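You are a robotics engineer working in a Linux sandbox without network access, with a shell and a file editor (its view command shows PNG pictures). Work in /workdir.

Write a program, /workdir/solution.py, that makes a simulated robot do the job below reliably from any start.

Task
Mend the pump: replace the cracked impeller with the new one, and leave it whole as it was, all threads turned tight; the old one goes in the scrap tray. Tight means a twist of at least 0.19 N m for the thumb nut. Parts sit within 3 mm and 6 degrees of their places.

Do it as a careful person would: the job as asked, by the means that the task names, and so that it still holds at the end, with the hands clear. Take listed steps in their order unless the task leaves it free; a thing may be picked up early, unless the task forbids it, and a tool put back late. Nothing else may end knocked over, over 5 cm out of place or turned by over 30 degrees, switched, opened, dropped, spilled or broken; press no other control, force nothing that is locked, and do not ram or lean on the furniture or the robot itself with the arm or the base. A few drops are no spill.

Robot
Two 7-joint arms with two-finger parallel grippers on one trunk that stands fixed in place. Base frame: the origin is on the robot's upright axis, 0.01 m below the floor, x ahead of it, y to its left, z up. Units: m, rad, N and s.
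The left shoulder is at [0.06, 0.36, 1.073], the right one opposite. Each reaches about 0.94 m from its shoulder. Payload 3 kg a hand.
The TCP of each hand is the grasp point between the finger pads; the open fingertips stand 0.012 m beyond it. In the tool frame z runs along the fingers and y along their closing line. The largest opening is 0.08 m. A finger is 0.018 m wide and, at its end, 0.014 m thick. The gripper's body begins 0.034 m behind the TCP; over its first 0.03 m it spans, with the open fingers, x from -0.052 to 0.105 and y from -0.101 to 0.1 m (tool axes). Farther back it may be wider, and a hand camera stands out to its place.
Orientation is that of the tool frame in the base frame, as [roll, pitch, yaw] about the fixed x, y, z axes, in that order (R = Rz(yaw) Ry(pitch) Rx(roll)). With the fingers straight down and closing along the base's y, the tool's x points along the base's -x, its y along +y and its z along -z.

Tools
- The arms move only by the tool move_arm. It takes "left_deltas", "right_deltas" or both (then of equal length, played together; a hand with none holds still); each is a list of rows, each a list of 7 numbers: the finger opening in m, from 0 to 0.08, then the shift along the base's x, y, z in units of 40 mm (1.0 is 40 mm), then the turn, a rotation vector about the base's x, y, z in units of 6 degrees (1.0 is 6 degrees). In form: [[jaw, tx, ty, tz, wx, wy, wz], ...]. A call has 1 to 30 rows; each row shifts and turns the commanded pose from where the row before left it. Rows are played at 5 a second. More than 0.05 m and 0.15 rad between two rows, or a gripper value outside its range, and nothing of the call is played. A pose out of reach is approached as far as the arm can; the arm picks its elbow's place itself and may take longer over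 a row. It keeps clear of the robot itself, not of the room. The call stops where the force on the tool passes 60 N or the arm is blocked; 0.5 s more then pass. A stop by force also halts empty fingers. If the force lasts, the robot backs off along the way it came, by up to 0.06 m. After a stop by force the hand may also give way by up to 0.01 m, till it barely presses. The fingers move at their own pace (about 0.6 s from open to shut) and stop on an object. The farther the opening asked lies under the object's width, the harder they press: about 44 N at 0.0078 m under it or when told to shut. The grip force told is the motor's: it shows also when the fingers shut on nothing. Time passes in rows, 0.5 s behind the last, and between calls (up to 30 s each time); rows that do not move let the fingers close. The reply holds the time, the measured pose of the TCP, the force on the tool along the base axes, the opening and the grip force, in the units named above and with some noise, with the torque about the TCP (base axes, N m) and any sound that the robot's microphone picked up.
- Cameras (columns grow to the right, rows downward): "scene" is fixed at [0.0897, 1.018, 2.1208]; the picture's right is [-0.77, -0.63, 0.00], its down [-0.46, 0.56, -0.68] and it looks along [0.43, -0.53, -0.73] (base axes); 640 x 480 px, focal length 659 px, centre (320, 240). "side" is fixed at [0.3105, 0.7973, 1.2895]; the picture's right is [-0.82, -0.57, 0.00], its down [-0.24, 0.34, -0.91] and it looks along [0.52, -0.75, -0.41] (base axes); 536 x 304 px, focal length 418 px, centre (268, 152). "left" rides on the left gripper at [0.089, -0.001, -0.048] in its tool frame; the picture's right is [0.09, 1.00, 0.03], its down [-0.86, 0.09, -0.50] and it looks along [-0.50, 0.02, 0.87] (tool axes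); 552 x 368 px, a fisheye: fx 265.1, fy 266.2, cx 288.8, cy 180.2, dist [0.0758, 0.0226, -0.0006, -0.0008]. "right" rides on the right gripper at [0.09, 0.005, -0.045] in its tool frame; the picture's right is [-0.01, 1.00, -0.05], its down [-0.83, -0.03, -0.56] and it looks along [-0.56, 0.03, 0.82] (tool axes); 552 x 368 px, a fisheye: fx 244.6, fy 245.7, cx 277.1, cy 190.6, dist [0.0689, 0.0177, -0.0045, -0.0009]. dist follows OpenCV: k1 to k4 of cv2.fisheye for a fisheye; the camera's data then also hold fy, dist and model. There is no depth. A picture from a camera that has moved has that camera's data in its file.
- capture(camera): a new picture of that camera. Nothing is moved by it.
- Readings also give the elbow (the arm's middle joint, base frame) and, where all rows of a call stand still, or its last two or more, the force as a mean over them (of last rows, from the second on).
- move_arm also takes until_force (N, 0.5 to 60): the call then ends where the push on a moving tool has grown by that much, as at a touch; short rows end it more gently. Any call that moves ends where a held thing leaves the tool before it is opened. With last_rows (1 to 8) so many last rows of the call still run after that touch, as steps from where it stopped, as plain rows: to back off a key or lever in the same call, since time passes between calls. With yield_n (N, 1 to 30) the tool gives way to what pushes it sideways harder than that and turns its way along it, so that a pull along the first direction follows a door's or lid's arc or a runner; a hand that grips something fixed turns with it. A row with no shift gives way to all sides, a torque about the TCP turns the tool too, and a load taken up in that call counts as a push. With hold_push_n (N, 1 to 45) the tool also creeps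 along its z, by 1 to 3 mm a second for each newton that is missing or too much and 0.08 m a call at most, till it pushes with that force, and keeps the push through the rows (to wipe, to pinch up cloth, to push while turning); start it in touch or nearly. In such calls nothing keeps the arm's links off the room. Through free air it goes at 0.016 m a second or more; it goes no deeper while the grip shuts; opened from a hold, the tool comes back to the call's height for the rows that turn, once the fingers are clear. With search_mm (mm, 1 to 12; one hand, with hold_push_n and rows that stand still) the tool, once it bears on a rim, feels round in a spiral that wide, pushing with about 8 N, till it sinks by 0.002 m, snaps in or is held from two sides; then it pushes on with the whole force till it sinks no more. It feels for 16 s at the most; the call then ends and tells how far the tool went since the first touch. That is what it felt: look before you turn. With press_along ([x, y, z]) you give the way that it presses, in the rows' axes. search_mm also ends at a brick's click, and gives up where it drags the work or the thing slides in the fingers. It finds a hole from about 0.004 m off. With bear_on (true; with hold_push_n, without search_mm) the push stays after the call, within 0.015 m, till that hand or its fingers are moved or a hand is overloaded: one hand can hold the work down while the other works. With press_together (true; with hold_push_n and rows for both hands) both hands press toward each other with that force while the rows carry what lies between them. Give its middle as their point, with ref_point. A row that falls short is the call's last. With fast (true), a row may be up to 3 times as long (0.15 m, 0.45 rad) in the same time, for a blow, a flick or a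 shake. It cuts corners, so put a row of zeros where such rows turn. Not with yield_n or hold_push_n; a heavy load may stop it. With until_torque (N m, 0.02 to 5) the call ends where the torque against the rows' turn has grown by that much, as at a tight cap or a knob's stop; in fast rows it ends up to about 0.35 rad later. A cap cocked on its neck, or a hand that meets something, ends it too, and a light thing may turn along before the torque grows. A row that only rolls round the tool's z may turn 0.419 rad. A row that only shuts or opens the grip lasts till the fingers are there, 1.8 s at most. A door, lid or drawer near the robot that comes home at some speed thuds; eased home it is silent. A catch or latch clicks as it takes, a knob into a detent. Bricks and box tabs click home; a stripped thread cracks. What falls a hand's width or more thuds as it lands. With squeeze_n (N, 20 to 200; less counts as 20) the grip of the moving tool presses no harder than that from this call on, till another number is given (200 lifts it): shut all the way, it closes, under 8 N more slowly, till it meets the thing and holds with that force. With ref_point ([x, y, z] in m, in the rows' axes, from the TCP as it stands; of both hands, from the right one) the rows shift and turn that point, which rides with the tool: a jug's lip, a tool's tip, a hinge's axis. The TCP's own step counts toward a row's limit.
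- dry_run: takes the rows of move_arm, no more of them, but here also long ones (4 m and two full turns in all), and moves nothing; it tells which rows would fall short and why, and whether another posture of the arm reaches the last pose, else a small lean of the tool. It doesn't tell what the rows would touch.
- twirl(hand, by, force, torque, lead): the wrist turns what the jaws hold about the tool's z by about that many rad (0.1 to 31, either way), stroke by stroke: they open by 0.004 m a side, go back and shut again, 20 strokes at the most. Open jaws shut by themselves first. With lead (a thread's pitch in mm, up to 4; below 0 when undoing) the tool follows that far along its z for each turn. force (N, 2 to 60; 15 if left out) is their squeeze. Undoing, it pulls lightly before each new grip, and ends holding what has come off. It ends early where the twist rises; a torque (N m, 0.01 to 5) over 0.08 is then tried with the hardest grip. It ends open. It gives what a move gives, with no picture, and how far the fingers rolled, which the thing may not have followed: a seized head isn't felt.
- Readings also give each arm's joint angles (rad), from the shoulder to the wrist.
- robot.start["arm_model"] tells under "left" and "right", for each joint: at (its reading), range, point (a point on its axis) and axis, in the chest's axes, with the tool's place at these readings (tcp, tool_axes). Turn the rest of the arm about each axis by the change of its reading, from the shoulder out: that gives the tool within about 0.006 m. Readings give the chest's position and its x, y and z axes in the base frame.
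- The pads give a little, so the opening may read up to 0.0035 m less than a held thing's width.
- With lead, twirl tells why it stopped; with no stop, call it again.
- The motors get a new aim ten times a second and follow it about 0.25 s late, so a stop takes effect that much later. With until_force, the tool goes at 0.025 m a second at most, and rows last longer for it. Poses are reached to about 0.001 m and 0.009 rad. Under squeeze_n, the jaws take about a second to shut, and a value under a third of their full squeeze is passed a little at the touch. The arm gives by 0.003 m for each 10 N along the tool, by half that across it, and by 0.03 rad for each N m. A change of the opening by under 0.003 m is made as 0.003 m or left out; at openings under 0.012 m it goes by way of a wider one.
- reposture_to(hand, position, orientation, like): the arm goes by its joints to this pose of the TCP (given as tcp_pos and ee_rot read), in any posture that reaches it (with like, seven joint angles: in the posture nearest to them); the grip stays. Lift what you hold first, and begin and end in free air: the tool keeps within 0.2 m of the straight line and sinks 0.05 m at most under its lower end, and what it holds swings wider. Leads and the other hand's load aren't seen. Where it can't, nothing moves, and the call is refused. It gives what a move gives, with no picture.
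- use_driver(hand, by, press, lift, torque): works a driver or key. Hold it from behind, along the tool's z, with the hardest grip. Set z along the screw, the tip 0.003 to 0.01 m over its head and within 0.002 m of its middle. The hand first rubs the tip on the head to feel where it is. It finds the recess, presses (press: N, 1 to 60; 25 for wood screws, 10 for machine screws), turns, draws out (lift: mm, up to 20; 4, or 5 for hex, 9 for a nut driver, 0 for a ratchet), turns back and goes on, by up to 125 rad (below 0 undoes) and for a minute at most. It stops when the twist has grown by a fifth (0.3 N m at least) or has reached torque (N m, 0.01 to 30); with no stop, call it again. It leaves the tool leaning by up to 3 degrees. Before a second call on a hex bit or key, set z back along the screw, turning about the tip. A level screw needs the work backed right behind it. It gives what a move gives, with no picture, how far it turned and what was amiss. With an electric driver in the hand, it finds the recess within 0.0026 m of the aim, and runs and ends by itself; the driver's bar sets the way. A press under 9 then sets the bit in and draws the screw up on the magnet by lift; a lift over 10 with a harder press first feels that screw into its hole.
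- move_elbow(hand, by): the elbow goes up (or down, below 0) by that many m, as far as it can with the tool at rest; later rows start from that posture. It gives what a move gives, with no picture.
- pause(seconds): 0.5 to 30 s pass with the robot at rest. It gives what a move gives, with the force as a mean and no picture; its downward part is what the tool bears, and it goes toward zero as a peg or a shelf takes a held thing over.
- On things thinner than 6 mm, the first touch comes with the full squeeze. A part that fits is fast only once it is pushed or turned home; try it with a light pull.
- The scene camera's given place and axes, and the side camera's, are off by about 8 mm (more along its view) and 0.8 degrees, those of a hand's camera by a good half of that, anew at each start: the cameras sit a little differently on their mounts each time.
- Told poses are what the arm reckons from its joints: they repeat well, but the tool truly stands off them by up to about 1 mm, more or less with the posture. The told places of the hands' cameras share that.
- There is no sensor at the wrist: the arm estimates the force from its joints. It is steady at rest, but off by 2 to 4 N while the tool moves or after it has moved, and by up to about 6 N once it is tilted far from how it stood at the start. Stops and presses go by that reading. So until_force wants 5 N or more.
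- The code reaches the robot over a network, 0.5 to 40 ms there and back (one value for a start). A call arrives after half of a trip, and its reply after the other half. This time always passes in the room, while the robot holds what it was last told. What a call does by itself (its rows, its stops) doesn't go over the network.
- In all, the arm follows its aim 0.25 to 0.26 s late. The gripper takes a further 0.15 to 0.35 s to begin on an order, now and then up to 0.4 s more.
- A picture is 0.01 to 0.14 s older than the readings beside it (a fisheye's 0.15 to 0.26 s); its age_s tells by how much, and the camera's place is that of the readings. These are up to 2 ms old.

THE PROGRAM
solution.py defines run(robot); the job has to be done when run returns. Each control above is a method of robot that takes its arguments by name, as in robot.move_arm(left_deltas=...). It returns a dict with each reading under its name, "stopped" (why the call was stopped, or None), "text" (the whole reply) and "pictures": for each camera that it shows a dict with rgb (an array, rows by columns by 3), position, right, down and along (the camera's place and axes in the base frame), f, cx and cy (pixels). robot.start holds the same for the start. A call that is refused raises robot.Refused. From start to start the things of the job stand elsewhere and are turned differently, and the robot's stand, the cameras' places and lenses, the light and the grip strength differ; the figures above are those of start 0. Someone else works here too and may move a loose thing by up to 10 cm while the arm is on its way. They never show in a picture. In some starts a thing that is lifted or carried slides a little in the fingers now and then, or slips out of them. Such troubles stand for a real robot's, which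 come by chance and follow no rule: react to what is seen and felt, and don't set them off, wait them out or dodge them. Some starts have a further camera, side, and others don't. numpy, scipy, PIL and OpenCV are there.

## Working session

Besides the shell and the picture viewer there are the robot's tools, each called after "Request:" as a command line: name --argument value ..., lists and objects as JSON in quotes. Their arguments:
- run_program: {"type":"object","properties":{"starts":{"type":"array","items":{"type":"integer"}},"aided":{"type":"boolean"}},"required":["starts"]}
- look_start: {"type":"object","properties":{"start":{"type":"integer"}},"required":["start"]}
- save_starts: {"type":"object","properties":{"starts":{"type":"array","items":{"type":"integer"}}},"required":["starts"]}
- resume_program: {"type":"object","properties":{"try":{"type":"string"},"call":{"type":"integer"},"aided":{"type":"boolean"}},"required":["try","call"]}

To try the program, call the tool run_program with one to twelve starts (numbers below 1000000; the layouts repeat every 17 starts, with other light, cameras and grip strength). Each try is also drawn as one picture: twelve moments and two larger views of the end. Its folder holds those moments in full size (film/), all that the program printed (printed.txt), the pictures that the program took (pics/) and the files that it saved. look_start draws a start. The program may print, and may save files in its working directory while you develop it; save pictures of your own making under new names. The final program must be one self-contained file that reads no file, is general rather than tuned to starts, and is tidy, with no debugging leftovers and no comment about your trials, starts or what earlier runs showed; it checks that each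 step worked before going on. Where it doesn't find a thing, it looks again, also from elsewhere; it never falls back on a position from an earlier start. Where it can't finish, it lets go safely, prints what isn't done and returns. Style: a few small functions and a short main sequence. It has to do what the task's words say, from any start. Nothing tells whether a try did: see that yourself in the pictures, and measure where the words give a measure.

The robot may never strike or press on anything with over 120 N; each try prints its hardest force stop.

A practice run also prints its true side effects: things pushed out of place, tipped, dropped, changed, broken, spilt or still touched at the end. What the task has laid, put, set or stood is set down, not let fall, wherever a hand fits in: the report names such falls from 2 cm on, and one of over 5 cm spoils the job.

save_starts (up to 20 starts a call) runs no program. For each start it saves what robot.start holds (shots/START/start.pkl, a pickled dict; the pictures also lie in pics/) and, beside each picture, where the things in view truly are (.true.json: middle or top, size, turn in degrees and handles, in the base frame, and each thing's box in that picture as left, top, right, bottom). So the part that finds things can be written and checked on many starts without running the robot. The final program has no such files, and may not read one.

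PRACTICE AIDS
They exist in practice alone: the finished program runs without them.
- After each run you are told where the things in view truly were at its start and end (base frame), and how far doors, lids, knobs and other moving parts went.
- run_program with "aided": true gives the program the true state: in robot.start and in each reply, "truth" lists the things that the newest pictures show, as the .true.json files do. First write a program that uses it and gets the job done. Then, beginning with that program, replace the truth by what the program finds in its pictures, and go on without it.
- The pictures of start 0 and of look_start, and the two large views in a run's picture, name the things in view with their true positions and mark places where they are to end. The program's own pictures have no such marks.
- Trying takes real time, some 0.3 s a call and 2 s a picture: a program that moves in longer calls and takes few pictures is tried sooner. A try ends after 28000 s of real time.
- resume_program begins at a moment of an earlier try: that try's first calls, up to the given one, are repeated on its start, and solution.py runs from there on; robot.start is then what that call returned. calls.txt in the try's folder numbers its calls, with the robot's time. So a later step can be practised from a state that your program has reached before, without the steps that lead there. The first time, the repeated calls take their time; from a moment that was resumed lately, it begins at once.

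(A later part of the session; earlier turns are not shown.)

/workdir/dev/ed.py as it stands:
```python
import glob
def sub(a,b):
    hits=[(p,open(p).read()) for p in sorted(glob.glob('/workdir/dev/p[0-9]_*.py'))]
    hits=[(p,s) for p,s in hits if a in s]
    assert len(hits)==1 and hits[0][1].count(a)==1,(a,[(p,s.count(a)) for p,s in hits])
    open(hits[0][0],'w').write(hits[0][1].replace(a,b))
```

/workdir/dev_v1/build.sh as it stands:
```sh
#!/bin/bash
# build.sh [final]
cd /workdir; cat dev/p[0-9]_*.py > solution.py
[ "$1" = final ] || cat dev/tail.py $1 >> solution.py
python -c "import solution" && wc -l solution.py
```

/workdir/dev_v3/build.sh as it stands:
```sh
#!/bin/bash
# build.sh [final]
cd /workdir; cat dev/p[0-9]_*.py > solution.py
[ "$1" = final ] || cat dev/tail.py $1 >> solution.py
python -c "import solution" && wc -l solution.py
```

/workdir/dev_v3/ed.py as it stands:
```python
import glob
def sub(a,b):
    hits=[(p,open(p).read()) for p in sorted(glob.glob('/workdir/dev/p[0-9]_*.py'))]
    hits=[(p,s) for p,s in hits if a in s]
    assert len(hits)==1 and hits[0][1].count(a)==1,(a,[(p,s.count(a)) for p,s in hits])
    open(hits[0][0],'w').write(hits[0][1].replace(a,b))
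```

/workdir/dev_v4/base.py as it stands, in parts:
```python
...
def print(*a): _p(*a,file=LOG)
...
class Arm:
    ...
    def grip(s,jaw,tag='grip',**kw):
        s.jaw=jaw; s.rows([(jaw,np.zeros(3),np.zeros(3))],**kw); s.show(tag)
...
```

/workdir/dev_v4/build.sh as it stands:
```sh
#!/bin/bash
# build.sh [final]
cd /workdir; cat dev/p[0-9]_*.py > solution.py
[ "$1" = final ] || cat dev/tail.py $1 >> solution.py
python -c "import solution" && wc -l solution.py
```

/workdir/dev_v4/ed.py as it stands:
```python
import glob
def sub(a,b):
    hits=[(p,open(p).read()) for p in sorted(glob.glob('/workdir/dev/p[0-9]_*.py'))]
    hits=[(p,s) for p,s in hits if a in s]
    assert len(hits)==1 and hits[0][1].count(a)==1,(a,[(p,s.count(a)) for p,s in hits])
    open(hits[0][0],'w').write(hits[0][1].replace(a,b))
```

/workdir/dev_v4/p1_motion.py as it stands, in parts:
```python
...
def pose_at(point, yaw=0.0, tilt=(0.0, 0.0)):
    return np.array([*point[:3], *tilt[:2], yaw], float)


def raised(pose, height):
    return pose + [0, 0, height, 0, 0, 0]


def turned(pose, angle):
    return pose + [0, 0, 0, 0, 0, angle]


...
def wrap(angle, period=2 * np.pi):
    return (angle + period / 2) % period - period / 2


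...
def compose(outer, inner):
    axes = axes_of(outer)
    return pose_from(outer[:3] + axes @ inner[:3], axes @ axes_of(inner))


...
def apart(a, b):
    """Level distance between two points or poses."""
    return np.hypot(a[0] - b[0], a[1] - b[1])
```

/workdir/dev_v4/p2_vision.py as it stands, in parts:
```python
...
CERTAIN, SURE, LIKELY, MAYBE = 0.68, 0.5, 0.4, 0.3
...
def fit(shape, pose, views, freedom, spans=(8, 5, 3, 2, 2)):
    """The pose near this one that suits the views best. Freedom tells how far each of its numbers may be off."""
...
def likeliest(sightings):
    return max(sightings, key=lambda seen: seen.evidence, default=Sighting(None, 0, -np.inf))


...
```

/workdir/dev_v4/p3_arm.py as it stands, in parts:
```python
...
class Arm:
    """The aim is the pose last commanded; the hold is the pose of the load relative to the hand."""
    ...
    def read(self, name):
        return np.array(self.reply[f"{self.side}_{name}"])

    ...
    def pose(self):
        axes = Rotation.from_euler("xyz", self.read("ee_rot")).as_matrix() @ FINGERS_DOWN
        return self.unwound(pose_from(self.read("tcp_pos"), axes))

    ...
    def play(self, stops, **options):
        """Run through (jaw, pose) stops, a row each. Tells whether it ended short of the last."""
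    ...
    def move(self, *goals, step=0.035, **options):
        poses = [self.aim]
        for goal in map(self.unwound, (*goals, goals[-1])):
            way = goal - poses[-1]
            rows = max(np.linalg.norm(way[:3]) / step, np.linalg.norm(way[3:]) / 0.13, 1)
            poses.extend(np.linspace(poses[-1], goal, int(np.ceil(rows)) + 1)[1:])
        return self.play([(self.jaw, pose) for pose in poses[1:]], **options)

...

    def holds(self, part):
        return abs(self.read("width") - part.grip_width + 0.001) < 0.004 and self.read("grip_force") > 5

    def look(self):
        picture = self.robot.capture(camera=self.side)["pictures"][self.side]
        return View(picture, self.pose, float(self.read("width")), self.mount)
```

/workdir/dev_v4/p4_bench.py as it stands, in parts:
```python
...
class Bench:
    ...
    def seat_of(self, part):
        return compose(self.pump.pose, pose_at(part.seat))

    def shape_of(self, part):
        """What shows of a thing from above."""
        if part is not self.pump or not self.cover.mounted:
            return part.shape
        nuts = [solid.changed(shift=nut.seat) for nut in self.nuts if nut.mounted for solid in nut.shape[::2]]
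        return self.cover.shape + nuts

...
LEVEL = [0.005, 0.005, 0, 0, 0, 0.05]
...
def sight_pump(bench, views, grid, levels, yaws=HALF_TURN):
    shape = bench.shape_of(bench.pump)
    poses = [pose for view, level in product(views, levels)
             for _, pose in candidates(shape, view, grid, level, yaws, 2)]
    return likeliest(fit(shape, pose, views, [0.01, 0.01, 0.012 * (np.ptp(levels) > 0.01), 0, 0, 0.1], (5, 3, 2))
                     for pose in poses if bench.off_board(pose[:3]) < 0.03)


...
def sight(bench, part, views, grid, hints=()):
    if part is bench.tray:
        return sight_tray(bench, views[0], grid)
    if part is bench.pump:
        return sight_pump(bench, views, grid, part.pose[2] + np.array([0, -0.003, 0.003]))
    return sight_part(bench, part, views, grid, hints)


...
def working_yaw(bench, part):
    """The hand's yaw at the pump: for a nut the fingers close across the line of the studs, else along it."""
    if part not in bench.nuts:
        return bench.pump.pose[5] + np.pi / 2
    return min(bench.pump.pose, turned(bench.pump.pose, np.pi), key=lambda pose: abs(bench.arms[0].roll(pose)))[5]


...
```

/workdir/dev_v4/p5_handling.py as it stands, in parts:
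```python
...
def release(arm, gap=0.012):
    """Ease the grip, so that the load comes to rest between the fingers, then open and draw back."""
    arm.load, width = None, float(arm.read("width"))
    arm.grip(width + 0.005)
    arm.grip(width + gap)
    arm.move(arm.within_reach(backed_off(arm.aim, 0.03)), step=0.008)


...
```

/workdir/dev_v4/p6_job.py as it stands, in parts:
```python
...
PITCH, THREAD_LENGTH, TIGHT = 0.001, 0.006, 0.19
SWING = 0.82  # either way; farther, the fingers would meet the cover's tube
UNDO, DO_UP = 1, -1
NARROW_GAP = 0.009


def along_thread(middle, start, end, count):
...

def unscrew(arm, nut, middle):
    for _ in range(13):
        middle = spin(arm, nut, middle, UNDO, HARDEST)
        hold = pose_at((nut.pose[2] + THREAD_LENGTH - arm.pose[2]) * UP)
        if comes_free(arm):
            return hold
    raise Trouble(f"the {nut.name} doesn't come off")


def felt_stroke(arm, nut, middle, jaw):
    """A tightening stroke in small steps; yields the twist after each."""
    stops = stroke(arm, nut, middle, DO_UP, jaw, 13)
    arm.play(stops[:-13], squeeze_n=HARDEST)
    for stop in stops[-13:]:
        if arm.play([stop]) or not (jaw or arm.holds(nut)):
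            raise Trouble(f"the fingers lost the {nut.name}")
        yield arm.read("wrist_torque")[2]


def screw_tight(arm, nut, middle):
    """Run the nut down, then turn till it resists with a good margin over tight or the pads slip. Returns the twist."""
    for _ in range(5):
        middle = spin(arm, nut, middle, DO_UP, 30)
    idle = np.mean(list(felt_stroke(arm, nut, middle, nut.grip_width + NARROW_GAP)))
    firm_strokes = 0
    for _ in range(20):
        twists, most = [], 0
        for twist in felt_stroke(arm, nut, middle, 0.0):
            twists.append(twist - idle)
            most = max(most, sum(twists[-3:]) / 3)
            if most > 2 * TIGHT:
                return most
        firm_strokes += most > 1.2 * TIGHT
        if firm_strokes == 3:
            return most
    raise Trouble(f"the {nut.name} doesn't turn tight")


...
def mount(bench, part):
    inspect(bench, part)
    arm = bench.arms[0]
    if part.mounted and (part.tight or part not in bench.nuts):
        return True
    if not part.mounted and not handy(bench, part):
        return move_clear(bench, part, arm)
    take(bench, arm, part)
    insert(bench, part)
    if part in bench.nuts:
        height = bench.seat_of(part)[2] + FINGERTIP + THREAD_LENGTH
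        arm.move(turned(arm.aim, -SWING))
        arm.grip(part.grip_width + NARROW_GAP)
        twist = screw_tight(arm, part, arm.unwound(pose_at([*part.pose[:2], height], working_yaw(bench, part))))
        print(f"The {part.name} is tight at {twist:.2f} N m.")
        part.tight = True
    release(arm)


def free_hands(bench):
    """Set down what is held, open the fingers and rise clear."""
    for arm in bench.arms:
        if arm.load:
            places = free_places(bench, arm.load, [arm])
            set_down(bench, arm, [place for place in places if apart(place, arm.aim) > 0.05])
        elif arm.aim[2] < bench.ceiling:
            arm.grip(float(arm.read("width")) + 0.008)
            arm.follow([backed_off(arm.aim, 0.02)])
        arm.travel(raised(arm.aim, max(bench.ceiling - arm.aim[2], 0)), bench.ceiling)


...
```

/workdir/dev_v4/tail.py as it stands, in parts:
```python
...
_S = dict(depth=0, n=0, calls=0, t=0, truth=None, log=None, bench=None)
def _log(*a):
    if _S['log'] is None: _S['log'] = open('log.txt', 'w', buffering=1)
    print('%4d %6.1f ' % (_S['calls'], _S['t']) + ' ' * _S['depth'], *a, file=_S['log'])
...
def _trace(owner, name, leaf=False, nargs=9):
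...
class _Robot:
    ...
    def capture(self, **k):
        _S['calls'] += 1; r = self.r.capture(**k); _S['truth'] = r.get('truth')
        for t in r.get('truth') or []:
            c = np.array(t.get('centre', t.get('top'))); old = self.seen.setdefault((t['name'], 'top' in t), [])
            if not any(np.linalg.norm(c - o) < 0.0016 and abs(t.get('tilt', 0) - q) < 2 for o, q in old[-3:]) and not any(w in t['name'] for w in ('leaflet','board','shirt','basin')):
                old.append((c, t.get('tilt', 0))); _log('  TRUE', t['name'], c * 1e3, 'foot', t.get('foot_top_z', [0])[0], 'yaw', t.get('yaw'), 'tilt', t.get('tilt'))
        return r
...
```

View /workdir/v/a.png

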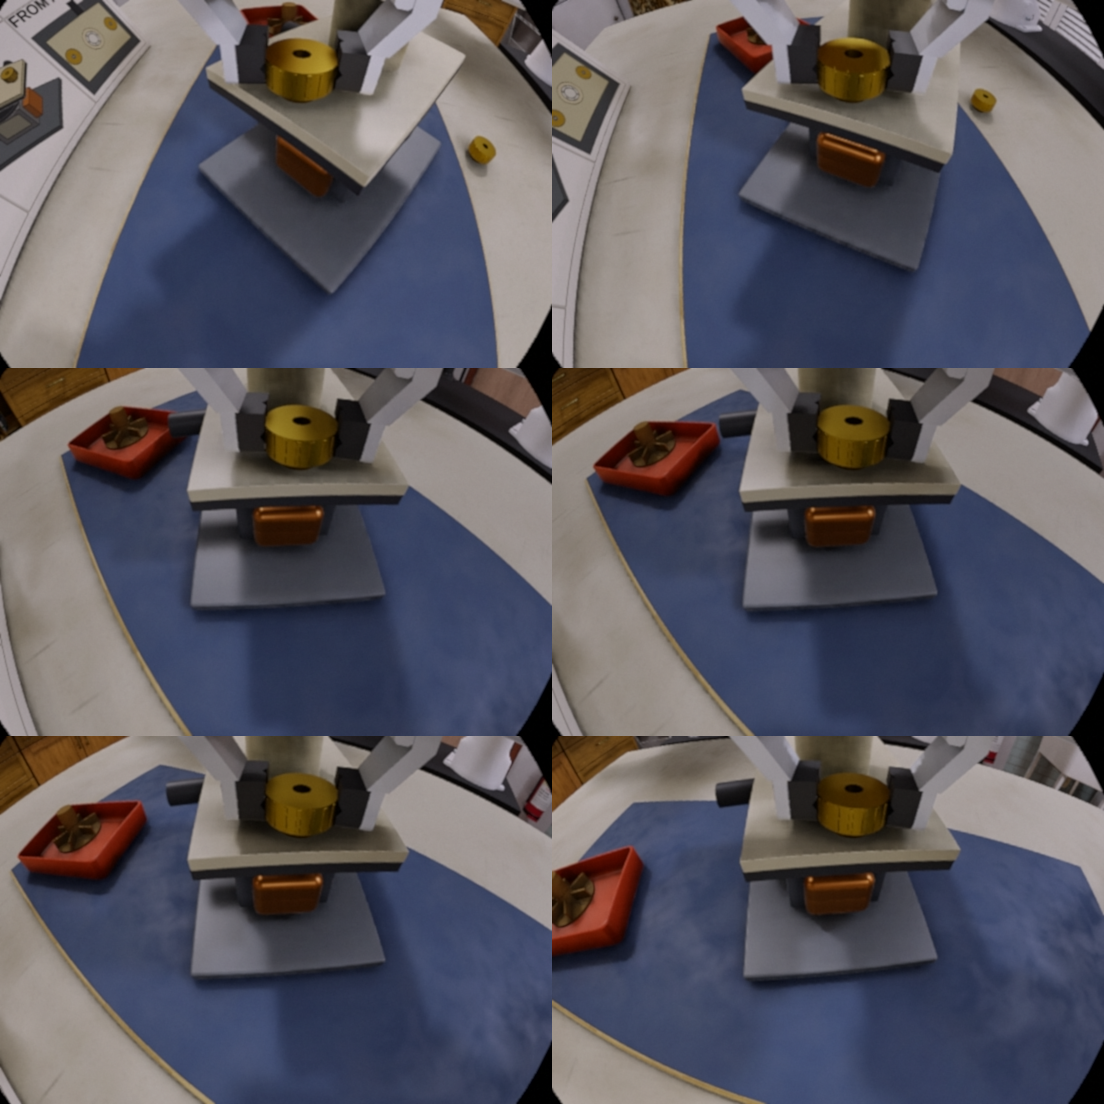

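```bash
cd /workdir && cat dev/tz.sh; cat > dev/tz3.py <<'EOF'
# per tightening: idle mean, max mean3 per stroke
import glob,re,sys,numpy as np
free=[]
for pre in sys.argv[1:]:
  for f in sorted(glob.glob(f'/workdir/runs/{pre}_start*/log.txt')):
    L=open(f).read().split('\n')
    for i,l in enumerate(L):
        if ' screw_tight ' not in l: continue
        ind=len(l[12:])-len(l[12:].lstrip()); strokes=[]; fz=[]
        for m in L[i+1:]:
            if len(m[12:])-len(m[12:].lstrip())<=ind: break
            g=re.search(r'\. [lr] (\d+) (squeeze=\d+ )?\[.*F \[(.*)\] Tz (\S+)',m)
            if not g: continue
            if g[1]=='6' and g[2]: strokes.append([]); fz.append([])
            elif g[1]=='1' and not g[2] and strokes: strokes[-1].append(float(g[4])); fz[-1].append(float(g[3].split()[2]))
        if len(strokes)<2 or not strokes[-1]: continue
        idle=np.mean(strokes[0]); m3=[max(sum(np.array(s[max(k-2,0):k+1])-idle)/3 for k in range(len(s))) for s in strokes[1:]]
        fm=np.mean([np.mean(s)-idle for s in strokes[1:-2]]) if len(strokes)>3 else np.nan
        free.append(fm)
        print(f.split('/')[-2],'idle %.2f free %.2f Fz %.0f'%(idle,fm,np.mean(fz[-1])),' '.join('%.2f'%x for x in m3),'| last',np.round(np.array(strokes[-1][-6:])-idle,2))
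print('free mean',np.nanmean(free),np.nanstd(free))
EOF
python dev/tz3.py 019 021 022 026
```

```text
#!/bin/bash
# twist series of felt strokes
awk '/ \. [lr] 6 squeeze=200/{printf "\n%s:", $1} / \. [lr] 1 \[/{for(i=1;i<=NF;i++) if($i=="Tz") {printf " %d", $(i+1)*100; g=$(i+4)}} /screw_tight/{printf "\n-- %s (grip %s)", $1, g} END{print " grip " g}' /workdir/runs/$1/log.txt
019_start101 idle 0.02 free 0.02 Fz 0 0.04 0.06 0.15 0.15 0.08 0.24 0.32 0.34 | last [0.06 0.26 0.44 0.31 0.25 0.23]
019_start101 idle 0.05 free 0.00 Fz 0 0.08 0.07 0.06 0.01 0.08 0.30 0.26 0.26 | last [ 0.11  0.2   0.23  0.32 -0.15 -0.21]
019_start103 idle 0.02 free -0.04 Fz -0 0.01 -0.00 0.01 0.05 0.05 -0.01 0.02 0.05 0.42 | last [ 0.06 -0.07  0.27  0.36  0.63]
019_start103 idle -0.02 free 0.01 Fz -0 0.07 0.07 0.06 0.06 0.06 0.10 0.12 0.31 0.40 | last [0.54 0.38 0.18 0.21 0.58 0.41]
019_start106 idle 0.19 free 0.02 Fz -1 0.09 0.13 0.11 0.07 0.10 0.09 0.55 | last [0.12 0.23 0.07 0.57 0.39 0.68]
019_start106 idle 0.20 free 0.02 Fz 0 0.17 0.06 0.10 0.15 0.04 0.08 0.43 | last [-0.04  0.08  0.22  0.43  0.42  0.44]
019_start107 idle 0.01 free -0.01 Fz -0 0.05 0.02 0.29 0.40 | last [0.19 0.4  0.6 ]
019_start107 idle 0.01 free -0.00 Fz 1 0.07 0.07 0.19 0.54 | last [0.31 0.61 0.71]
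019_start109 idle -0.07 free 0.03 Fz 0 0.02 0.02 0.07 0.04 0.20 0.33 0.26 0.25 | last [ 0.19  0.21  0.19 -0.08  0.31  0.32]
019_start109 idle -0.10 free 0.01 Fz 1 0.03 0.05 0.06 0.10 0.32 0.32 0.27 | last [-0.02 -0.14  0.23 -0.05  0.08 -0.02]
019_start111 idle 0.02 free nan Fz -2 0.36 0.38 | last [0.51 0.46 0.19]
019_start111 idle 0.03 free nan Fz -0 0.44 | last [-0.01  0.01 -0.03  0.25  0.44  0.62]
019_start112 idle -0.06 free 0.02 Fz 3 0.04 0.08 0.16 0.44 | last [0.43 0.53 0.35]
019_start112 idle -0.05 free -0.02 Fz 2 0.02 0.01 0.10 0.42 | last [0.13 0.34 0.25 0.38 0.62]
019_start113 idle 0.04 free -0.02 Fz 1 0.15 0.04 0.29 0.44 | last [0.12 0.34 0.51 0.47]
019_start113 idle 0.07 free -0.07 Fz 1 -0.00 0.02 0.28 0.43 | last [0.58 0.34 0.38]
019_start114 idle 0.08 free -0.04 Fz 1 0.00 0.00 -0.02 0.01 0.06 0.08 -0.04 0.41 | last [0.   0.09 0.36 0.28 0.45 0.49]
019_start114 idle 0.06 free -0.01 Fz 6 0.13 0.09 0.08 -0.07 0.14 0.03 0.11 0.48 | last [-0.02  0.19  0.09  0.32  0.4   0.71]
019_start115 idle 0.07 free -0.02 Fz 0 0.05 0.03 0.17 0.39 | last [0.3  0.44 0.32 0.27 0.28 0.61]
019_start115 idle 0.07 free 0.05 Fz 0 0.08 0.06 0.38 0.29 0.30 | last [ 0.04  0.03  0.49  0.34  0.06 -0.11]
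019_start116 idle 0.10 free -0.00 Fz 1 0.04 0.03 0.03 0.04 0.09 0.32 0.24 0.29 | last [ 0.11  0.12  0.38  0.38  0.08 -0.06]
019_start116 idle 0.07 free 0.01 Fz 0 0.10 0.09 0.13 0.10 0.05 0.36 0.39 | last [0.35 0.34 0.1  0.55 0.33 0.29]
019_start117 idle 0.10 free -0.04 Fz 0 0.07 0.13 0.50 | last [0.26 0.32 0.52 0.68]
019_start117 idle 0.08 free 0.01 Fz 1 0.08 0.23 0.38 | last [0.49 0.4  0.24]
021_start0 idle 0.08 free 0.02 Fz 2 0.09 0.09 0.07 0.04 0.09 0.05 0.06 0.07 0.08 0.05 0.07 0.14 0.29 0.33 0.22 0.28 | last [ 0.22  0.19 -0.06  0.17  0.27  0.07]
021_start0 idle 0.01 free 0.02 Fz 2 0.09 0.07 0.03 0.12 0.01 0.03 -0.02 0.13 0.03 0.04 0.04 0.09 0.33 0.30 0.19 0.25 | last [0.44 0.18 0.11 0.01 0.24 0.32]
021_start11 idle 0.03 free -0.02 Fz -1 0.02 0.04 0.06 0.09 0.03 0.02 0.11 0.24 0.28 0.40 | last [ 0.43  0.17 -0.02  0.35  0.38  0.47]
021_start117 idle 0.07 free -0.01 Fz 1 0.07 0.04 0.06 0.06 0.17 0.45 | last [0.11 0.27 0.34 0.74]
021_start117 idle 0.05 free 0.01 Fz -0 0.04 0.14 0.03 0.08 0.26 0.39 | last [0.5  0.67]
021_start20 idle -0.09 free -0.02 Fz 3 0.07 0.08 0.02 0.02 0.01 0.04 0.40 | last [0.19 0.35 0.45 0.26 0.31 0.64]
021_start20 idle -0.15 free 0.01 Fz 7 0.00 0.07 0.10 0.03 0.12 0.04 0.46 | last [ 0.04 -0.02  0.16  0.25  0.48  0.63]
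021_start262 idle -0.04 free -0.03 Fz 2 0.03 0.01 -0.00 0.02 0.02 0.41 | last [-0.18 -0.16  0.05  0.36  0.27  0.59]
021_start262 idle -0.04 free -0.01 Fz -1 0.03 0.05 0.01 0.05 0.05 0.15 0.50 | last [0.44 0.45 0.6 ]
021_start291 idle -0.03 free -0.01 Fz 0 0.09 0.04 0.01 0.09 0.12 0.02 0.51 | last [0.3  0.26 0.15 0.33 0.42 0.78]
021_start291 idle -0.02 free -0.02 Fz 2 0.09 0.06 0.04 0.06 0.13 0.02 0.54 | last [0.23 0.43 0.18 0.35 0.58 0.69]
021_start44 idle 0.08 free -0.02 Fz 0 0.00 0.07 0.06 0.03 -0.03 0.11 0.49 | last [0.23 0.28 0.38 0.44 0.65]
021_start44 idle 0.08 free -0.01 Fz 1 0.04 0.03 0.05 0.05 0.04 0.13 0.42 | last [0.39 0.48 0.39]
021_start5 idle -0.06 free 0.03 Fz 1 0.14 0.15 0.11 0.08 0.18 0.08 0.42 | last [-0.03  0.07  0.14  0.39  0.58  0.28]
021_start5 idle 0.06 free -0.09 Fz 0 -0.06 -0.04 -0.01 0.09 -0.06 0.06 0.42 | last [0.52 0.32 0.11 0.38 0.43 0.47]
021_start9 idle 0.00 free 0.02 Fz 3 0.09 0.08 0.08 0.42 | last [0.04 0.07 0.1  0.41 0.57 0.28]
021_start9 idle 0.02 free -0.01 Fz 2 0.03 0.02 0.10 0.40 | last [0.02 0.21 0.13 0.34 0.34 0.5 ]
022_start13 idle 0.12 free 0.03 Fz -0 0.10 0.15 0.09 0.14 0.39 | last [-0.03  0.05  0.14  0.29  0.33  0.54]
022_start13 idle 0.21 free -0.04 Fz 1 0.02 0.04 0.06 0.04 0.38 | last [0.11 0.31 0.07 0.21 0.36 0.57]
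022_start14 idle 0.20 free -0.05 Fz -0 0.02 -0.03 0.04 0.08 0.01 0.05 0.27 0.49 | last [0.73 0.76]
022_start14 idle 0.19 free 0.01 Fz 1 0.16 0.01 0.07 0.10 0.05 0.11 0.37 0.62 | last [0.4  0.6  0.86]
022_start240 idle 0.02 free 0.01 Fz 2 0.15 0.12 0.02 0.08 0.08 0.03 0.45 | last [ 0.05 -0.01  0.2   0.35  0.48  0.51]
022_start240 idle -0.02 free 0.03 Fz 5 0.14 0.09 0.13 0.21 0.07 0.09 0.43 | last [ 0.05 -0.02  0.14  0.3   0.5   0.51]
022_start3 idle -0.13 free 0.03 Fz 2 0.14 0.07 0.10 0.08 0.11 0.10 0.10 0.40 | last [-0.08  0.1   0.2   0.17  0.61  0.41]
022_start3 idle -0.12 free 0.00 Fz 3 0.04 0.07 0.05 0.09 0.08 0.10 0.06 0.41 | last [ 0.01 -0.09  0.26  0.31  0.43  0.48]
022_start4 idle -0.01 free 0.06 Fz 2 0.17 0.16 0.09 0.11 0.16 0.08 0.12 0.18 0.09 0.41 | last [0.14 0.32 0.21 0.2  0.52 0.51]
022_start4 idle 0.09 free -0.03 Fz 1 0.11 0.01 0.04 0.04 0.04 0.03 0.03 0.15 0.09 0.29 0.28 0.34 | last [0.4  0.32 0.09 0.05 0.35 0.41]
022_start6 idle -0.02 free 0.01 Fz 2 0.09 0.06 0.08 0.50 | last [0.13 0.04 0.07 0.34 0.58 0.56]
022_start6 idle 0.00 free -0.02 Fz 3 0.07 0.12 0.07 0.48 | last [0.19 0.13 0.33 0.29 0.51 0.65]
022_start8 idle -0.10 free 0.02 Fz -1 0.05 0.12 0.03 0.11 0.05 0.09 0.09 0.08 0.07 0.05 0.43 | last [0.01 0.14 0.27 0.24 0.55 0.51]
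022_start8 idle -0.06 free -0.04 Fz -0 0.04 0.01 -0.02 0.01 0.03 0.02 -0.00 0.02 0.03 0.08 0.45 | last [-0.08  0.09  0.22  0.25  0.51  0.59]
026_start0 idle -0.01 free 0.01 Fz 1 0.05 0.12 0.06 0.12 0.03 0.06 0.04 0.07 0.06 0.04 0.04 0.11 0.23 0.27 0.35 | last [0.48 0.18 0.05 0.51 0.2  0.34]
026_start0 idle 0.03 free -0.02 Fz 2 0.07 0.05 0.03 0.04 -0.00 -0.01 0.05 0.05 0.12 0.07 0.02 0.06 0.34 0.35 0.26 | last [ 0.3   0.36  0.13 -0.08  0.36  0.39]
026_start1 idle 0.07 free 0.02 Fz -1 0.12 0.10 0.03 0.12 0.09 0.08 0.07 0.07 0.15 0.41 | last [-0.02  0.1   0.33  0.13  0.49  0.63]
026_start1 idle 0.13 free -0.01 Fz -0 0.07 0.02 0.00 0.02 0.07 0.08 0.05 0.03 0.06 0.38 | last [-0.07  0.07  0.2   0.21  0.34  0.61]
026_start12 idle -0.07 free 0.04 Fz 0 0.09 0.05 0.06 0.08 0.08 0.10 0.07 0.02 0.08 0.05 0.07 0.34 0.33 0.37 | last [ 0.25  0.14 -0.12  0.42  0.33  0.36]
026_start12 idle -0.05 free -0.01 Fz 2 0.03 0.05 0.05 0.01 0.05 0.03 0.02 0.01 0.04 0.09 0.05 0.39 | last [0.2  0.09 0.3  0.49 0.32 0.36]
026_start15 idle 0.06 free -0.03 Fz 0 0.02 0.03 0.01 0.08 0.13 0.42 | last [0.36 0.46 0.42]
026_start15 idle 0.02 free 0.01 Fz -0 0.07 0.08 0.09 0.10 0.12 0.48 | last [0.33 0.24 0.57 0.63]
026_start16 idle -0.09 free 0.03 Fz 4 0.07 0.05 0.09 0.16 0.04 0.10 0.08 0.08 0.41 | last [-0.02  0.12  0.06  0.27  0.4   0.55]
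026_start16 idle -0.07 free 0.03 Fz 1 0.12 0.04 0.10 0.13 0.09 0.08 0.07 0.07 0.35 0.43 | last [0.54 0.41 0.33]
026_start2 idle 0.24 free 0.03 Fz 2 0.18 0.07 0.07 0.04 0.13 0.04 0.43 | last [0.01 0.26 0.38 0.27 0.48 0.54]
026_start2 idle 0.28 free 0.01 Fz 2 0.13 0.04 0.04 0.03 0.15 0.11 0.45 | last [0.   0.22 0.24 0.17 0.48 0.69]
026_start5 idle -0.09 free 0.05 Fz 1 0.11 0.15 0.11 0.18 0.23 0.07 0.39 | last [0.25 0.23 0.4  0.37 0.4 ]
026_start5 idle -0.14 free 0.08 Fz 1 0.24 0.10 0.09 0.10 0.16 0.21 0.41 | last [-0.07  0.34  0.44  0.45]
026_start6 idle 0.12 free -0.05 Fz 2 -0.01 0.04 0.02 0.38 0.54 | last [0.83 0.77]
026_start6 idle 0.04 free -0.01 Fz 2 0.10 0.06 0.02 0.45 | last [-0.09 -0.02  0.12  0.31  0.35  0.68]
026_start7 idle 0.02 free -0.01 Fz 2 0.02 0.02 0.09 0.00 0.08 0.45 | last [ 0.05  0.15 -0.13  0.37  0.56  0.41]
026_start7 idle 0.01 free 0.01 Fz 2 0.03 0.04 0.04 0.06 0.07 0.34 0.49 | last [0.2  0.37 0.3  0.79]
026_start9 idle 0.03 free -0.01 Fz -0 0.03 0.06 0.05 0.41 | last [0.1  0.15 0.29 0.36 0.37 0.51]
026_start9 idle 0.05 free -0.04 Fz 2 -0.02 0.01 0.04 0.48 | last [-0.16  0.07  0.05  0.4   0.42  0.63]
free mean -0.0009786447015108764 0.029442050132928266
```

```bash
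cd /workdir/dev && python - <<'EOF'
from ed import sub
sub('''NARROW_GAP = 0.009
''','''NARROW_GAP = 0.009
PRESS = 0.008  # aiming so much too low presses the loose pump down, so that it doesn't turn with a nut
''')
sub('''    def holds(self, part):''','''    def ease(self, gap):
        """Stop pressing down, then open the fingers by this much."""
        if self.pose[2] - self.aim[2] > 0.002:
            self.move(raised(self.aim, self.pose[2] - self.aim[2]))
        self.grip(float(self.read("width")) + gap)

    def holds(self, part):''')
sub('''    arm.grip(width + 0.005)
''','''    arm.ease(0.005)
''')
sub('''            arm.grip(float(arm.read("width")) + 0.008)
''','''            arm.ease(0.008)
''')
sub('''def unscrew(arm, nut, middle):
''','''def unscrew(arm, nut, middle):
    arm.move(raised(middle, -PRESS), turned(raised(middle, -PRESS), SWING))
    arm.ease(NARROW_GAP)
''')
sub('''    for stop in stops[-13:]:
        if arm.play([stop]) or not (jaw or arm.holds(nut)):''','''    for _, pose in stops[-13:]:
        if arm.play([(jaw, pose if jaw else raised(pose, -PRESS))]) or not (jaw or arm.holds(nut)):''')
sub('''def screw_tight(arm, nut, middle):
    """Run the nut down, then turn till it resists with a good margin over tight or the pads slip. Returns the twist."""
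    for _ in range(5):''','''def turns_along(bench, nut):
    """Whether the pump is seen to have begun to turn with the nut; then its new pose is noted."""
    view, pump, seat = bench.arms[0].look(), bench.pump, bench.seat_of(nut)
    swung = [compose(turned(seat, DO_UP * angle), pose_at(-nut.seat)) for angle in np.arange(0, 0.5, 0.07)]
    seen = likeliest(fit(bench.shape_of(pump), pose, [view], LEVEL) for pose in swung)
    if seen.likeness < LIKELY or DO_UP * wrap(seen.pose[5] - pump.pose[5]) < 0.1:
        return False
    pump.pose = seen.pose
    return True


def screw_tight(bench, nut, middle):
    """Run the nut down and turn it past tight: by a good margin, or till pads or pump slip. Returns the twist."""
    arm, firm_strokes = bench.arms[0], 0
    for _ in range(5):''')
sub('''    firm_strokes = 0
    for _ in range(20):''','''    for _ in range(20):''')
sub('''            if most > 2 * TIGHT:
                return most
''','''            if most > 2 * TIGHT or (most > TIGHT and turns_along(bench, nut)):
                return most
''')
sub('''        if firm_strokes == 3:
            return most
''','''        if firm_strokes == 3:
            return most
        arm.ease(NARROW_GAP)
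''')
sub("twist = screw_tight(arm, part,","twist = screw_tight(bench, part,")
sub('''        return sight_pump(bench, views, grid, part.pose[2] + np.array([0, -0.003, 0.003]))''',
'''        lopsided = bench.nuts[0].mounted != bench.nuts[1].mounted
        yaws = part.pose[5] + np.radians(np.arange(-90, 270 if lopsided else 90, 7.5))
        return sight_pump(bench, views, grid, part.pose[2] + np.array([0, -0.003, 0.003]), yaws)''')
sub("        return bench.pump.pose[5] + np.pi / 2\n","        return wrap(bench.pump.pose[5] + np.pi / 2, np.pi)\n")
EOF
cat > expL.py <<'EOF'

_trace(None, 'turns_along', True, 2)
_ease = Arm.ease
def _ease2(self, gap):
    import inspect as _i
    names = [f.function for f in _i.stack()[:6]]
    _ease(self, gap)
    if 'set_down' in names or 'shift_pump' in names: return
    tr = self.robot.r.capture(camera=self.side).get('truth') or []; _S['calls'] += 1
    p = [t for t in tr if t['name'] == 'pump cover']; n = [t for t in tr if t['name'] == 'thumb nut' and apart(t['centre'], self.pose) < 0.01]
    if p and n: _log('REL', (n[0]['yaw'] - p[0]['yaw']) % 360, 'pump', p[0]['yaw'], p[0]['centre'], 'hand %.0f' % np.degrees(self.pose[5]))
Arm.ease = _ease2
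EOF
cd ..; dev/build.sh dev/expL.py
```

```text
1521 solution.py
```

Request:
run_program --starts '[1006,0,101,109,116,12,10,20,5,1012,1014,1016]' --aided true

```text
start 1006: the program ran to its end; ended at 1002 s after 592 calls; force stops 0; side effects: none; picture: runs/031_start1006/film.png
truly, at the start (base frame, m): drain pump middle [0.794, 0.102, 0.865], turned -129.0 degrees; new impeller middle [0.634, 0.001, 0.83], turned -56.0 degrees; pump cover middle [0.79, 0.105, 0.917], turned -129.0 degrees; thumb nut middle [0.824, 0.147, 0.911], turned -129.0 degrees; thumb nut middle [0.756, 0.063, 0.911], turned -129.0 degrees; scrap tray top [0.822, -0.082, 0.817], turned -69.0 degrees; scrap tray middle [0.822, -0.082, 0.826], turned -69.0 degrees; blue work board middle [0.784, 0.138, 0.809], turned -93.0 degrees
truly, at the end (base frame, m): drain pump middle [0.796, 0.101, 0.865], turned -130.0 degrees; new impeller middle [0.792, 0.105, 0.894], turned -66.0 degrees; pump cover middle [0.791, 0.105, 0.917], turned -129.0 degrees; thumb nut middle [0.826, 0.146, 0.911], turned 62.0 degrees; thumb nut middle [0.757, 0.063, 0.911], turned 60.0 degrees; cracked impeller middle [0.834, -0.103, 0.836], turned -128.0 degrees; scrap tray top [0.823, -0.083, 0.817], turned -69.0 degrees
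The left nut is tight at 0.49 N m.
The right nut is tight at 0.50 N m.
The pump is mended.

start 0: the program ran to its end; ended at 1126 s after 775 calls; force stops 0; side effects: none; picture: runs/031_start0/film.png
truly, at the start (base frame, m): drain pump middle [0.82, 0.305, 0.81], turned -104.0 degrees; new impeller middle [0.767, 0.035, 0.779], turned -75.0 degrees; pump cover middle [0.815, 0.306, 0.859], turned -104.0 degrees; thumb nut middle [0.828, 0.357, 0.854], turned -104.0 degrees; thumb nut middle [0.802, 0.256, 0.854], turned -104.0 degrees; scrap tray top [0.869, -0.025, 0.765], turned 166.0 degrees
truly, at the end (base frame, m): drain pump middle [0.822, 0.305, 0.81], turned -104.0 degrees; new impeller middle [0.817, 0.306, 0.837], turned -59.0 degrees; pump cover middle [0.818, 0.306, 0.859], turned -104.0 degrees; thumb nut middle [0.829, 0.357, 0.854], turned -51.0 degrees; thumb nut middle [0.805, 0.256, 0.854], turned -57.0 degrees; cracked impeller middle [0.838, -0.014, 0.782], turned -118.0 degrees; scrap tray top [0.871, -0.026, 0.765], turned 166.0 degrees
The left nut is tight at 0.40 N m.
The right nut is tight at 0.44 N m.
The pump is mended.

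start 101: the program ran to its end; ended at 1220 s after 817 calls; force stops 0; side effects: none; picture: runs/031_start101/film.png
truly, at the start (base frame, m): drain pump middle [0.855, 0.247, 0.766], turned -98.0 degrees; new impeller middle [0.722, 0.124, 0.734], turned 91.0 degrees; pump cover middle [0.85, 0.248, 0.817], turned -98.0 degrees; thumb nut middle [0.856, 0.297, 0.812], turned -98.0 degrees; thumb nut middle [0.843, 0.198, 0.812], turned -98.0 degrees; scrap tray top [0.886, -0.063, 0.72], turned -152.0 degrees; scrap tray middle [0.886, -0.063, 0.729], turned -152.0 degrees; blue work board middle [0.853, 0.132, 0.711], turned -96.0 degrees
truly, at the end (base frame, m): drain pump middle [0.855, 0.247, 0.766], turned -98.0 degrees; new impeller middle [0.85, 0.248, 0.795], turned 73.0 degrees; pump cover middle [0.851, 0.247, 0.817], turned -98.0 degrees; thumb nut middle [0.857, 0.297, 0.812], turned -137.0 degrees; thumb nut middle [0.843, 0.198, 0.812], turned -140.0 degrees; cracked impeller middle [0.864, -0.073, 0.738], turned -158.0 degrees; scrap tray top [0.889, -0.063, 0.72], turned -152.0 degrees
The left nut is tight at 0.38 N m.
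The right nut is tight at 0.40 N m.
The pump is mended.

start 109: the program ran to its end; ended at 939 s after 596 calls; force stops 0; side effects: none; picture: runs/031_start109/film.png
truly, at the start (base frame, m): drain pump middle [0.794, 0.323, 0.802], turned -101.0 degrees; new impeller middle [0.653, 0.006, 0.76], turned -162.0 degrees; pump cover middle [0.788, 0.324, 0.853], turned -101.0 degrees; thumb nut middle [0.799, 0.38, 0.848], turned -101.0 degrees; thumb nut middle [0.778, 0.269, 0.848], turned -101.0 degrees; scrap tray top [0.831, 0.13, 0.756], turned 15.0 degrees
truly, at the end (base frame, m): drain pump middle [0.795, 0.324, 0.802], turned -101.0 degrees; new impeller middle [0.79, 0.325, 0.831], turned -147.0 degrees; pump cover middle [0.79, 0.325, 0.853], turned -101.0 degrees; thumb nut middle [0.8, 0.38, 0.848], turned 123.0 degrees; thumb nut middle [0.779, 0.269, 0.848], turned -150.0 degrees; cracked impeller middle [0.813, 0.132, 0.774], turned -105.0 degrees; scrap tray top [0.834, 0.13, 0.756], turned 15.0 degrees
The left nut is tight at 0.41 N m.
The right nut is tight at 0.39 N m.
The pump is mended.

start 116: the program ran to its end; ended at 1163 s after 767 calls; force stops 0; side effects: none; picture: runs/031_start116/film.png
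truly, at the start (base frame, m): drain pump middle [0.811, 0.096, 0.856], turned -107.0 degrees; new impeller middle [0.76, -0.068, 0.825], turned 68.0 degrees; pump cover middle [0.806, 0.098, 0.905], turned -107.0 degrees; thumb nut middle [0.821, 0.149, 0.9], turned -107.0 degrees; thumb nut middle [0.79, 0.047, 0.9], turned -107.0 degrees; scrap tray top [0.817, -0.187, 0.811], turned -105.0 degrees; scrap tray middle [0.817, -0.187, 0.82], turned -105.0 degrees
truly, at the end (base frame, m): drain pump middle [0.81, 0.097, 0.856], turned -107.0 degrees; new impeller middle [0.805, 0.099, 0.883], turned 43.0 degrees; pump cover middle [0.805, 0.099, 0.905], turned -107.0 degrees; thumb nut middle [0.821, 0.15, 0.9], turned 39.0 degrees; thumb nut middle [0.789, 0.048, 0.9], turned 33.0 degrees; cracked impeller middle [0.817, -0.185, 0.829], turned -165.0 degrees; scrap tray top [0.818, -0.188, 0.811], turned -105.0 degrees
The left nut is tight at 0.43 N m.
The right nut is tight at 0.39 N m.
The pump is mended.

start 12: the program ran to its end; ended at 1213 s after 920 calls; force stops 0; side effects: none; picture: runs/031_start12/film.png
truly, at the start (base frame, m): drain pump middle [0.668, 0.273, 0.862], turned -59.0 degrees; new impeller middle [0.586, 0.038, 0.825], turned 133.0 degrees; pump cover middle [0.662, 0.27, 0.913], turned -59.0 degrees; thumb nut middle [0.633, 0.319, 0.908], turned -59.0 degrees; thumb nut middle [0.692, 0.222, 0.908], turned -59.0 degrees; scrap tray top [0.809, 0.085, 0.815], turned -95.0 degrees; scrap tray middle [0.809, 0.085, 0.824], turned -95.0 degrees; blue work board middle [0.701, 0.246, 0.806], turned -76.0 degrees
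truly, at the end (base frame, m): drain pump middle [0.669, 0.273, 0.862], turned -60.0 degrees; new impeller middle [0.664, 0.27, 0.89], turned -165.0 degrees; pump cover middle [0.664, 0.269, 0.913], turned -61.0 degrees; thumb nut middle [0.635, 0.319, 0.908], turned 10.0 degrees; thumb nut middle [0.692, 0.22, 0.908], turned 3.0 degrees; cracked impeller middle [0.807, 0.103, 0.833], turned -80.0 degrees; scrap tray top [0.811, 0.085, 0.815], turned -95.0 degrees
The left nut is tight at 0.31 N m.
The right nut is tight at 0.33 N m.
The pump is mended.

start 10: the program ran to its end; ended at 953 s after 578 calls; force stops 0; side effects: none; picture: runs/031_start10/film.png
truly, at the start (base frame, m): drain pump middle [0.809, -0.068, 0.786], turned -60.0 degrees; new impeller middle [0.74, -0.265, 0.756], turned 158.0 degrees; pump cover middle [0.804, -0.071, 0.835], turned -60.0 degrees; thumb nut middle [0.78, -0.028, 0.83], turned -60.0 degrees; thumb nut middle [0.829, -0.114, 0.83], turned -60.0 degrees; scrap tray top [0.94, -0.296, 0.742], turned -157.0 degrees; orange t-shirt middle [0.839, 0.335, 0.764], its own corners (two of the hem, then the upper outer ends) [[0.862, 0.258, 0.733], [0.837, 0.327, 0.733], [0.924, 0.405, 0.733], [0.777, 0.264, 0.733]], the middle of its top edge [0.842, 0.422, 0.737], 20% lying open
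truly, at the end (base frame, m): drain pump middle [0.809, -0.069, 0.786], turned -61.0 degrees; new impeller middle [0.804, -0.072, 0.814], turned 160.0 degrees; pump cover middle [0.805, -0.071, 0.835], turned -61.0 degrees; thumb nut middle [0.78, -0.028, 0.83], turned -124.0 degrees; thumb nut middle [0.828, -0.115, 0.83], turned -121.0 degrees; cracked impeller middle [0.916, -0.295, 0.759], turned -82.0 degrees; scrap tray top [0.942, -0.295, 0.742], turned -157.0 degrees
The left nut is tight at 0.43 N m.
The right nut is tight at 0.43 N m.
The pump is mended.

start 20: the program ran to its end; ended at 979 s after 587 calls; force stops 0; side effects: none; picture: runs/031_start20/film.png
truly, at the start (base frame, m): drain pump middle [0.794, 0.102, 0.865], turned -129.0 degrees; new impeller middle [0.634, 0.001, 0.83], turned -55.0 degrees; pump cover middle [0.79, 0.105, 0.917], turned -129.0 degrees; thumb nut middle [0.824, 0.147, 0.911], turned -129.0 degrees; thumb nut middle [0.756, 0.063, 0.911], turned -129.0 degrees; scrap tray top [0.822, -0.082, 0.817], turned -69.0 degrees; scrap tray middle [0.822, -0.082, 0.826], turned -69.0 degrees; blue work board middle [0.784, 0.138, 0.809], turned -93.0 degrees
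truly, at the end (base frame, m): drain pump middle [0.794, 0.102, 0.865], turned -129.0 degrees; new impeller middle [0.79, 0.106, 0.894], turned -62.0 degrees; pump cover middle [0.791, 0.105, 0.917], turned -129.0 degrees; thumb nut middle [0.824, 0.148, 0.911], turned 65.0 degrees; thumb nut middle [0.756, 0.064, 0.911], turned 58.0 degrees; cracked impeller middle [0.808, -0.062, 0.836], turned -83.0 degrees; scrap tray top [0.823, -0.083, 0.817], turned -69.0 degrees
The left nut is tight at 0.47 N m.
The right nut is tight at 0.41 N m.
The pump is mended.

start 5: the program ran to its end; ended at 1038 s after 607 calls; force stops 0; side effects: none; picture: runs/031_start5/film.png
truly, at the start (base frame, m): drain pump middle [0.765, 0.057, 0.853], turned -113.0 degrees; new impeller middle [0.608, -0.065, 0.822], turned 151.0 degrees; pump cover middle [0.76, 0.059, 0.902], turned -113.0 degrees; thumb nut middle [0.78, 0.107, 0.896], turned -113.0 degrees; thumb nut middle [0.739, 0.012, 0.896], turned -113.0 degrees; scrap tray top [0.759, -0.205, 0.809], turned 56.0 degrees; scrap tray middle [0.759, -0.205, 0.818], turned 56.0 degrees; blue work board middle [0.747, -0.023, 0.8], turned -100.0 degrees
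truly, at the end (base frame, m): drain pump middle [0.765, 0.058, 0.853], turned -114.0 degrees; new impeller middle [0.76, 0.061, 0.88], turned 169.0 degrees; pump cover middle [0.76, 0.061, 0.902], turned -114.0 degrees; thumb nut middle [0.782, 0.108, 0.896], turned -180.0 degrees; thumb nut middle [0.739, 0.013, 0.896], turned -161.0 degrees; cracked impeller middle [0.754, -0.204, 0.827], turned -126.0 degrees; scrap tray top [0.76, -0.206, 0.809], turned 56.0 degrees
The left nut is tight at 0.42 N m.
The right nut is tight at 0.39 N m.
The pump is mended.

start 1012: the program ran to its end; ended at 855 s after 479 calls; force stops 0; side effects: none; picture: runs/031_start1012/film.png
truly, at the start (base frame, m): drain pump middle [0.768, -0.013, 0.851], turned -73.0 degrees; new impeller middle [0.656, -0.246, 0.818], turned -167.0 degrees; pump cover middle [0.763, -0.014, 0.902], turned -73.0 degrees; thumb nut middle [0.748, 0.036, 0.897], turned -73.0 degrees; thumb nut middle [0.778, -0.064, 0.897], turned -73.0 degrees; cracked impeller middle [0.763, -0.014, 0.879], turned -73.0 degrees; scrap tray top [0.807, -0.249, 0.803], turned -102.0 degrees; scrap tray middle [0.807, -0.249, 0.811], turned -102.0 degrees; blue work board middle [0.772, -0.062, 0.794], turned -99.0 degrees
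truly, at the end (base frame, m): drain pump middle [0.766, -0.015, 0.851], turned -74.0 degrees; new impeller middle [0.761, -0.017, 0.879], turned 165.0 degrees; pump cover middle [0.762, -0.016, 0.902], turned -74.0 degrees; thumb nut middle [0.747, 0.034, 0.897], turned 78.0 degrees; thumb nut middle [0.776, -0.066, 0.897], turned 85.0 degrees; cracked impeller middle [0.807, -0.247, 0.822], turned -91.0 degrees; scrap tray top [0.808, -0.248, 0.803], turned -102.0 degrees
The left nut is tight at 0.44 N m.
The right nut is tight at 0.48 N m.
The pump is mended.

start 1014: the program ran to its end; ended at 980 s after 632 calls; force stops 0; side effects: none; picture: runs/031_start1014/film.png
truly, at the start (base frame, m): drain pump middle [0.735, 0.276, 0.78], turned -98.0 degrees; new impeller middle [0.736, 0.052, 0.749], turned -40.0 degrees; pump cover middle [0.73, 0.277, 0.829], turned -98.0 degrees; thumb nut middle [0.737, 0.327, 0.824], turned -98.0 degrees; thumb nut middle [0.723, 0.227, 0.824], turned -98.0 degrees; scrap tray top [0.87, -0.043, 0.735], turned -141.0 degrees; blue work board middle [0.792, 0.157, 0.726], turned -84.0 degrees
truly, at the end (base frame, m): drain pump middle [0.735, 0.275, 0.78], turned -99.0 degrees; new impeller middle [0.73, 0.276, 0.808], turned -30.0 degrees; pump cover middle [0.731, 0.276, 0.829], turned -99.0 degrees; thumb nut middle [0.738, 0.326, 0.824], turned -134.0 degrees; thumb nut middle [0.722, 0.226, 0.824], turned -147.0 degrees; cracked impeller middle [0.845, -0.047, 0.753], turned -114.0 degrees; scrap tray top [0.871, -0.044, 0.735], turned -141.0 degrees
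The left nut is tight at 0.39 N m.
The right nut is tight at 0.31 N m.
The pump is mended.

start 1016: the program ran to its end; ended at 891 s after 529 calls; force stops 0; side effects: none; picture: runs/031_start1016/film.png
truly, at the start (base frame, m): drain pump middle [0.809, 0.178, 0.785], turned -100.0 degrees; new impeller middle [0.678, -0.023, 0.753], turned 137.0 degrees; pump cover middle [0.803, 0.179, 0.835], turned -100.0 degrees; thumb nut middle [0.813, 0.233, 0.83], turned -100.0 degrees; thumb nut middle [0.794, 0.125, 0.83], turned -100.0 degrees; scrap tray top [0.838, -0.126, 0.739], turned -128.0 degrees; scrap tray middle [0.838, -0.126, 0.748], turned -128.0 degrees; blue work board middle [0.817, 0.067, 0.73], turned -99.0 degrees
truly, at the end (base frame, m): drain pump middle [0.81, 0.178, 0.785], turned -100.0 degrees; new impeller middle [0.805, 0.179, 0.813], turned 156.0 degrees; pump cover middle [0.805, 0.178, 0.835], turned -100.0 degrees; thumb nut middle [0.814, 0.233, 0.83], turned -13.0 degrees; thumb nut middle [0.795, 0.125, 0.83], turned -11.0 degrees; cracked impeller middle [0.822, -0.141, 0.757], turned -113.0 degrees; scrap tray top [0.839, -0.126, 0.739], turned -128.0 degrees
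The left nut is tight at 0.44 N m.
The right nut is tight at 0.43 N m.
The pump is mended.
```

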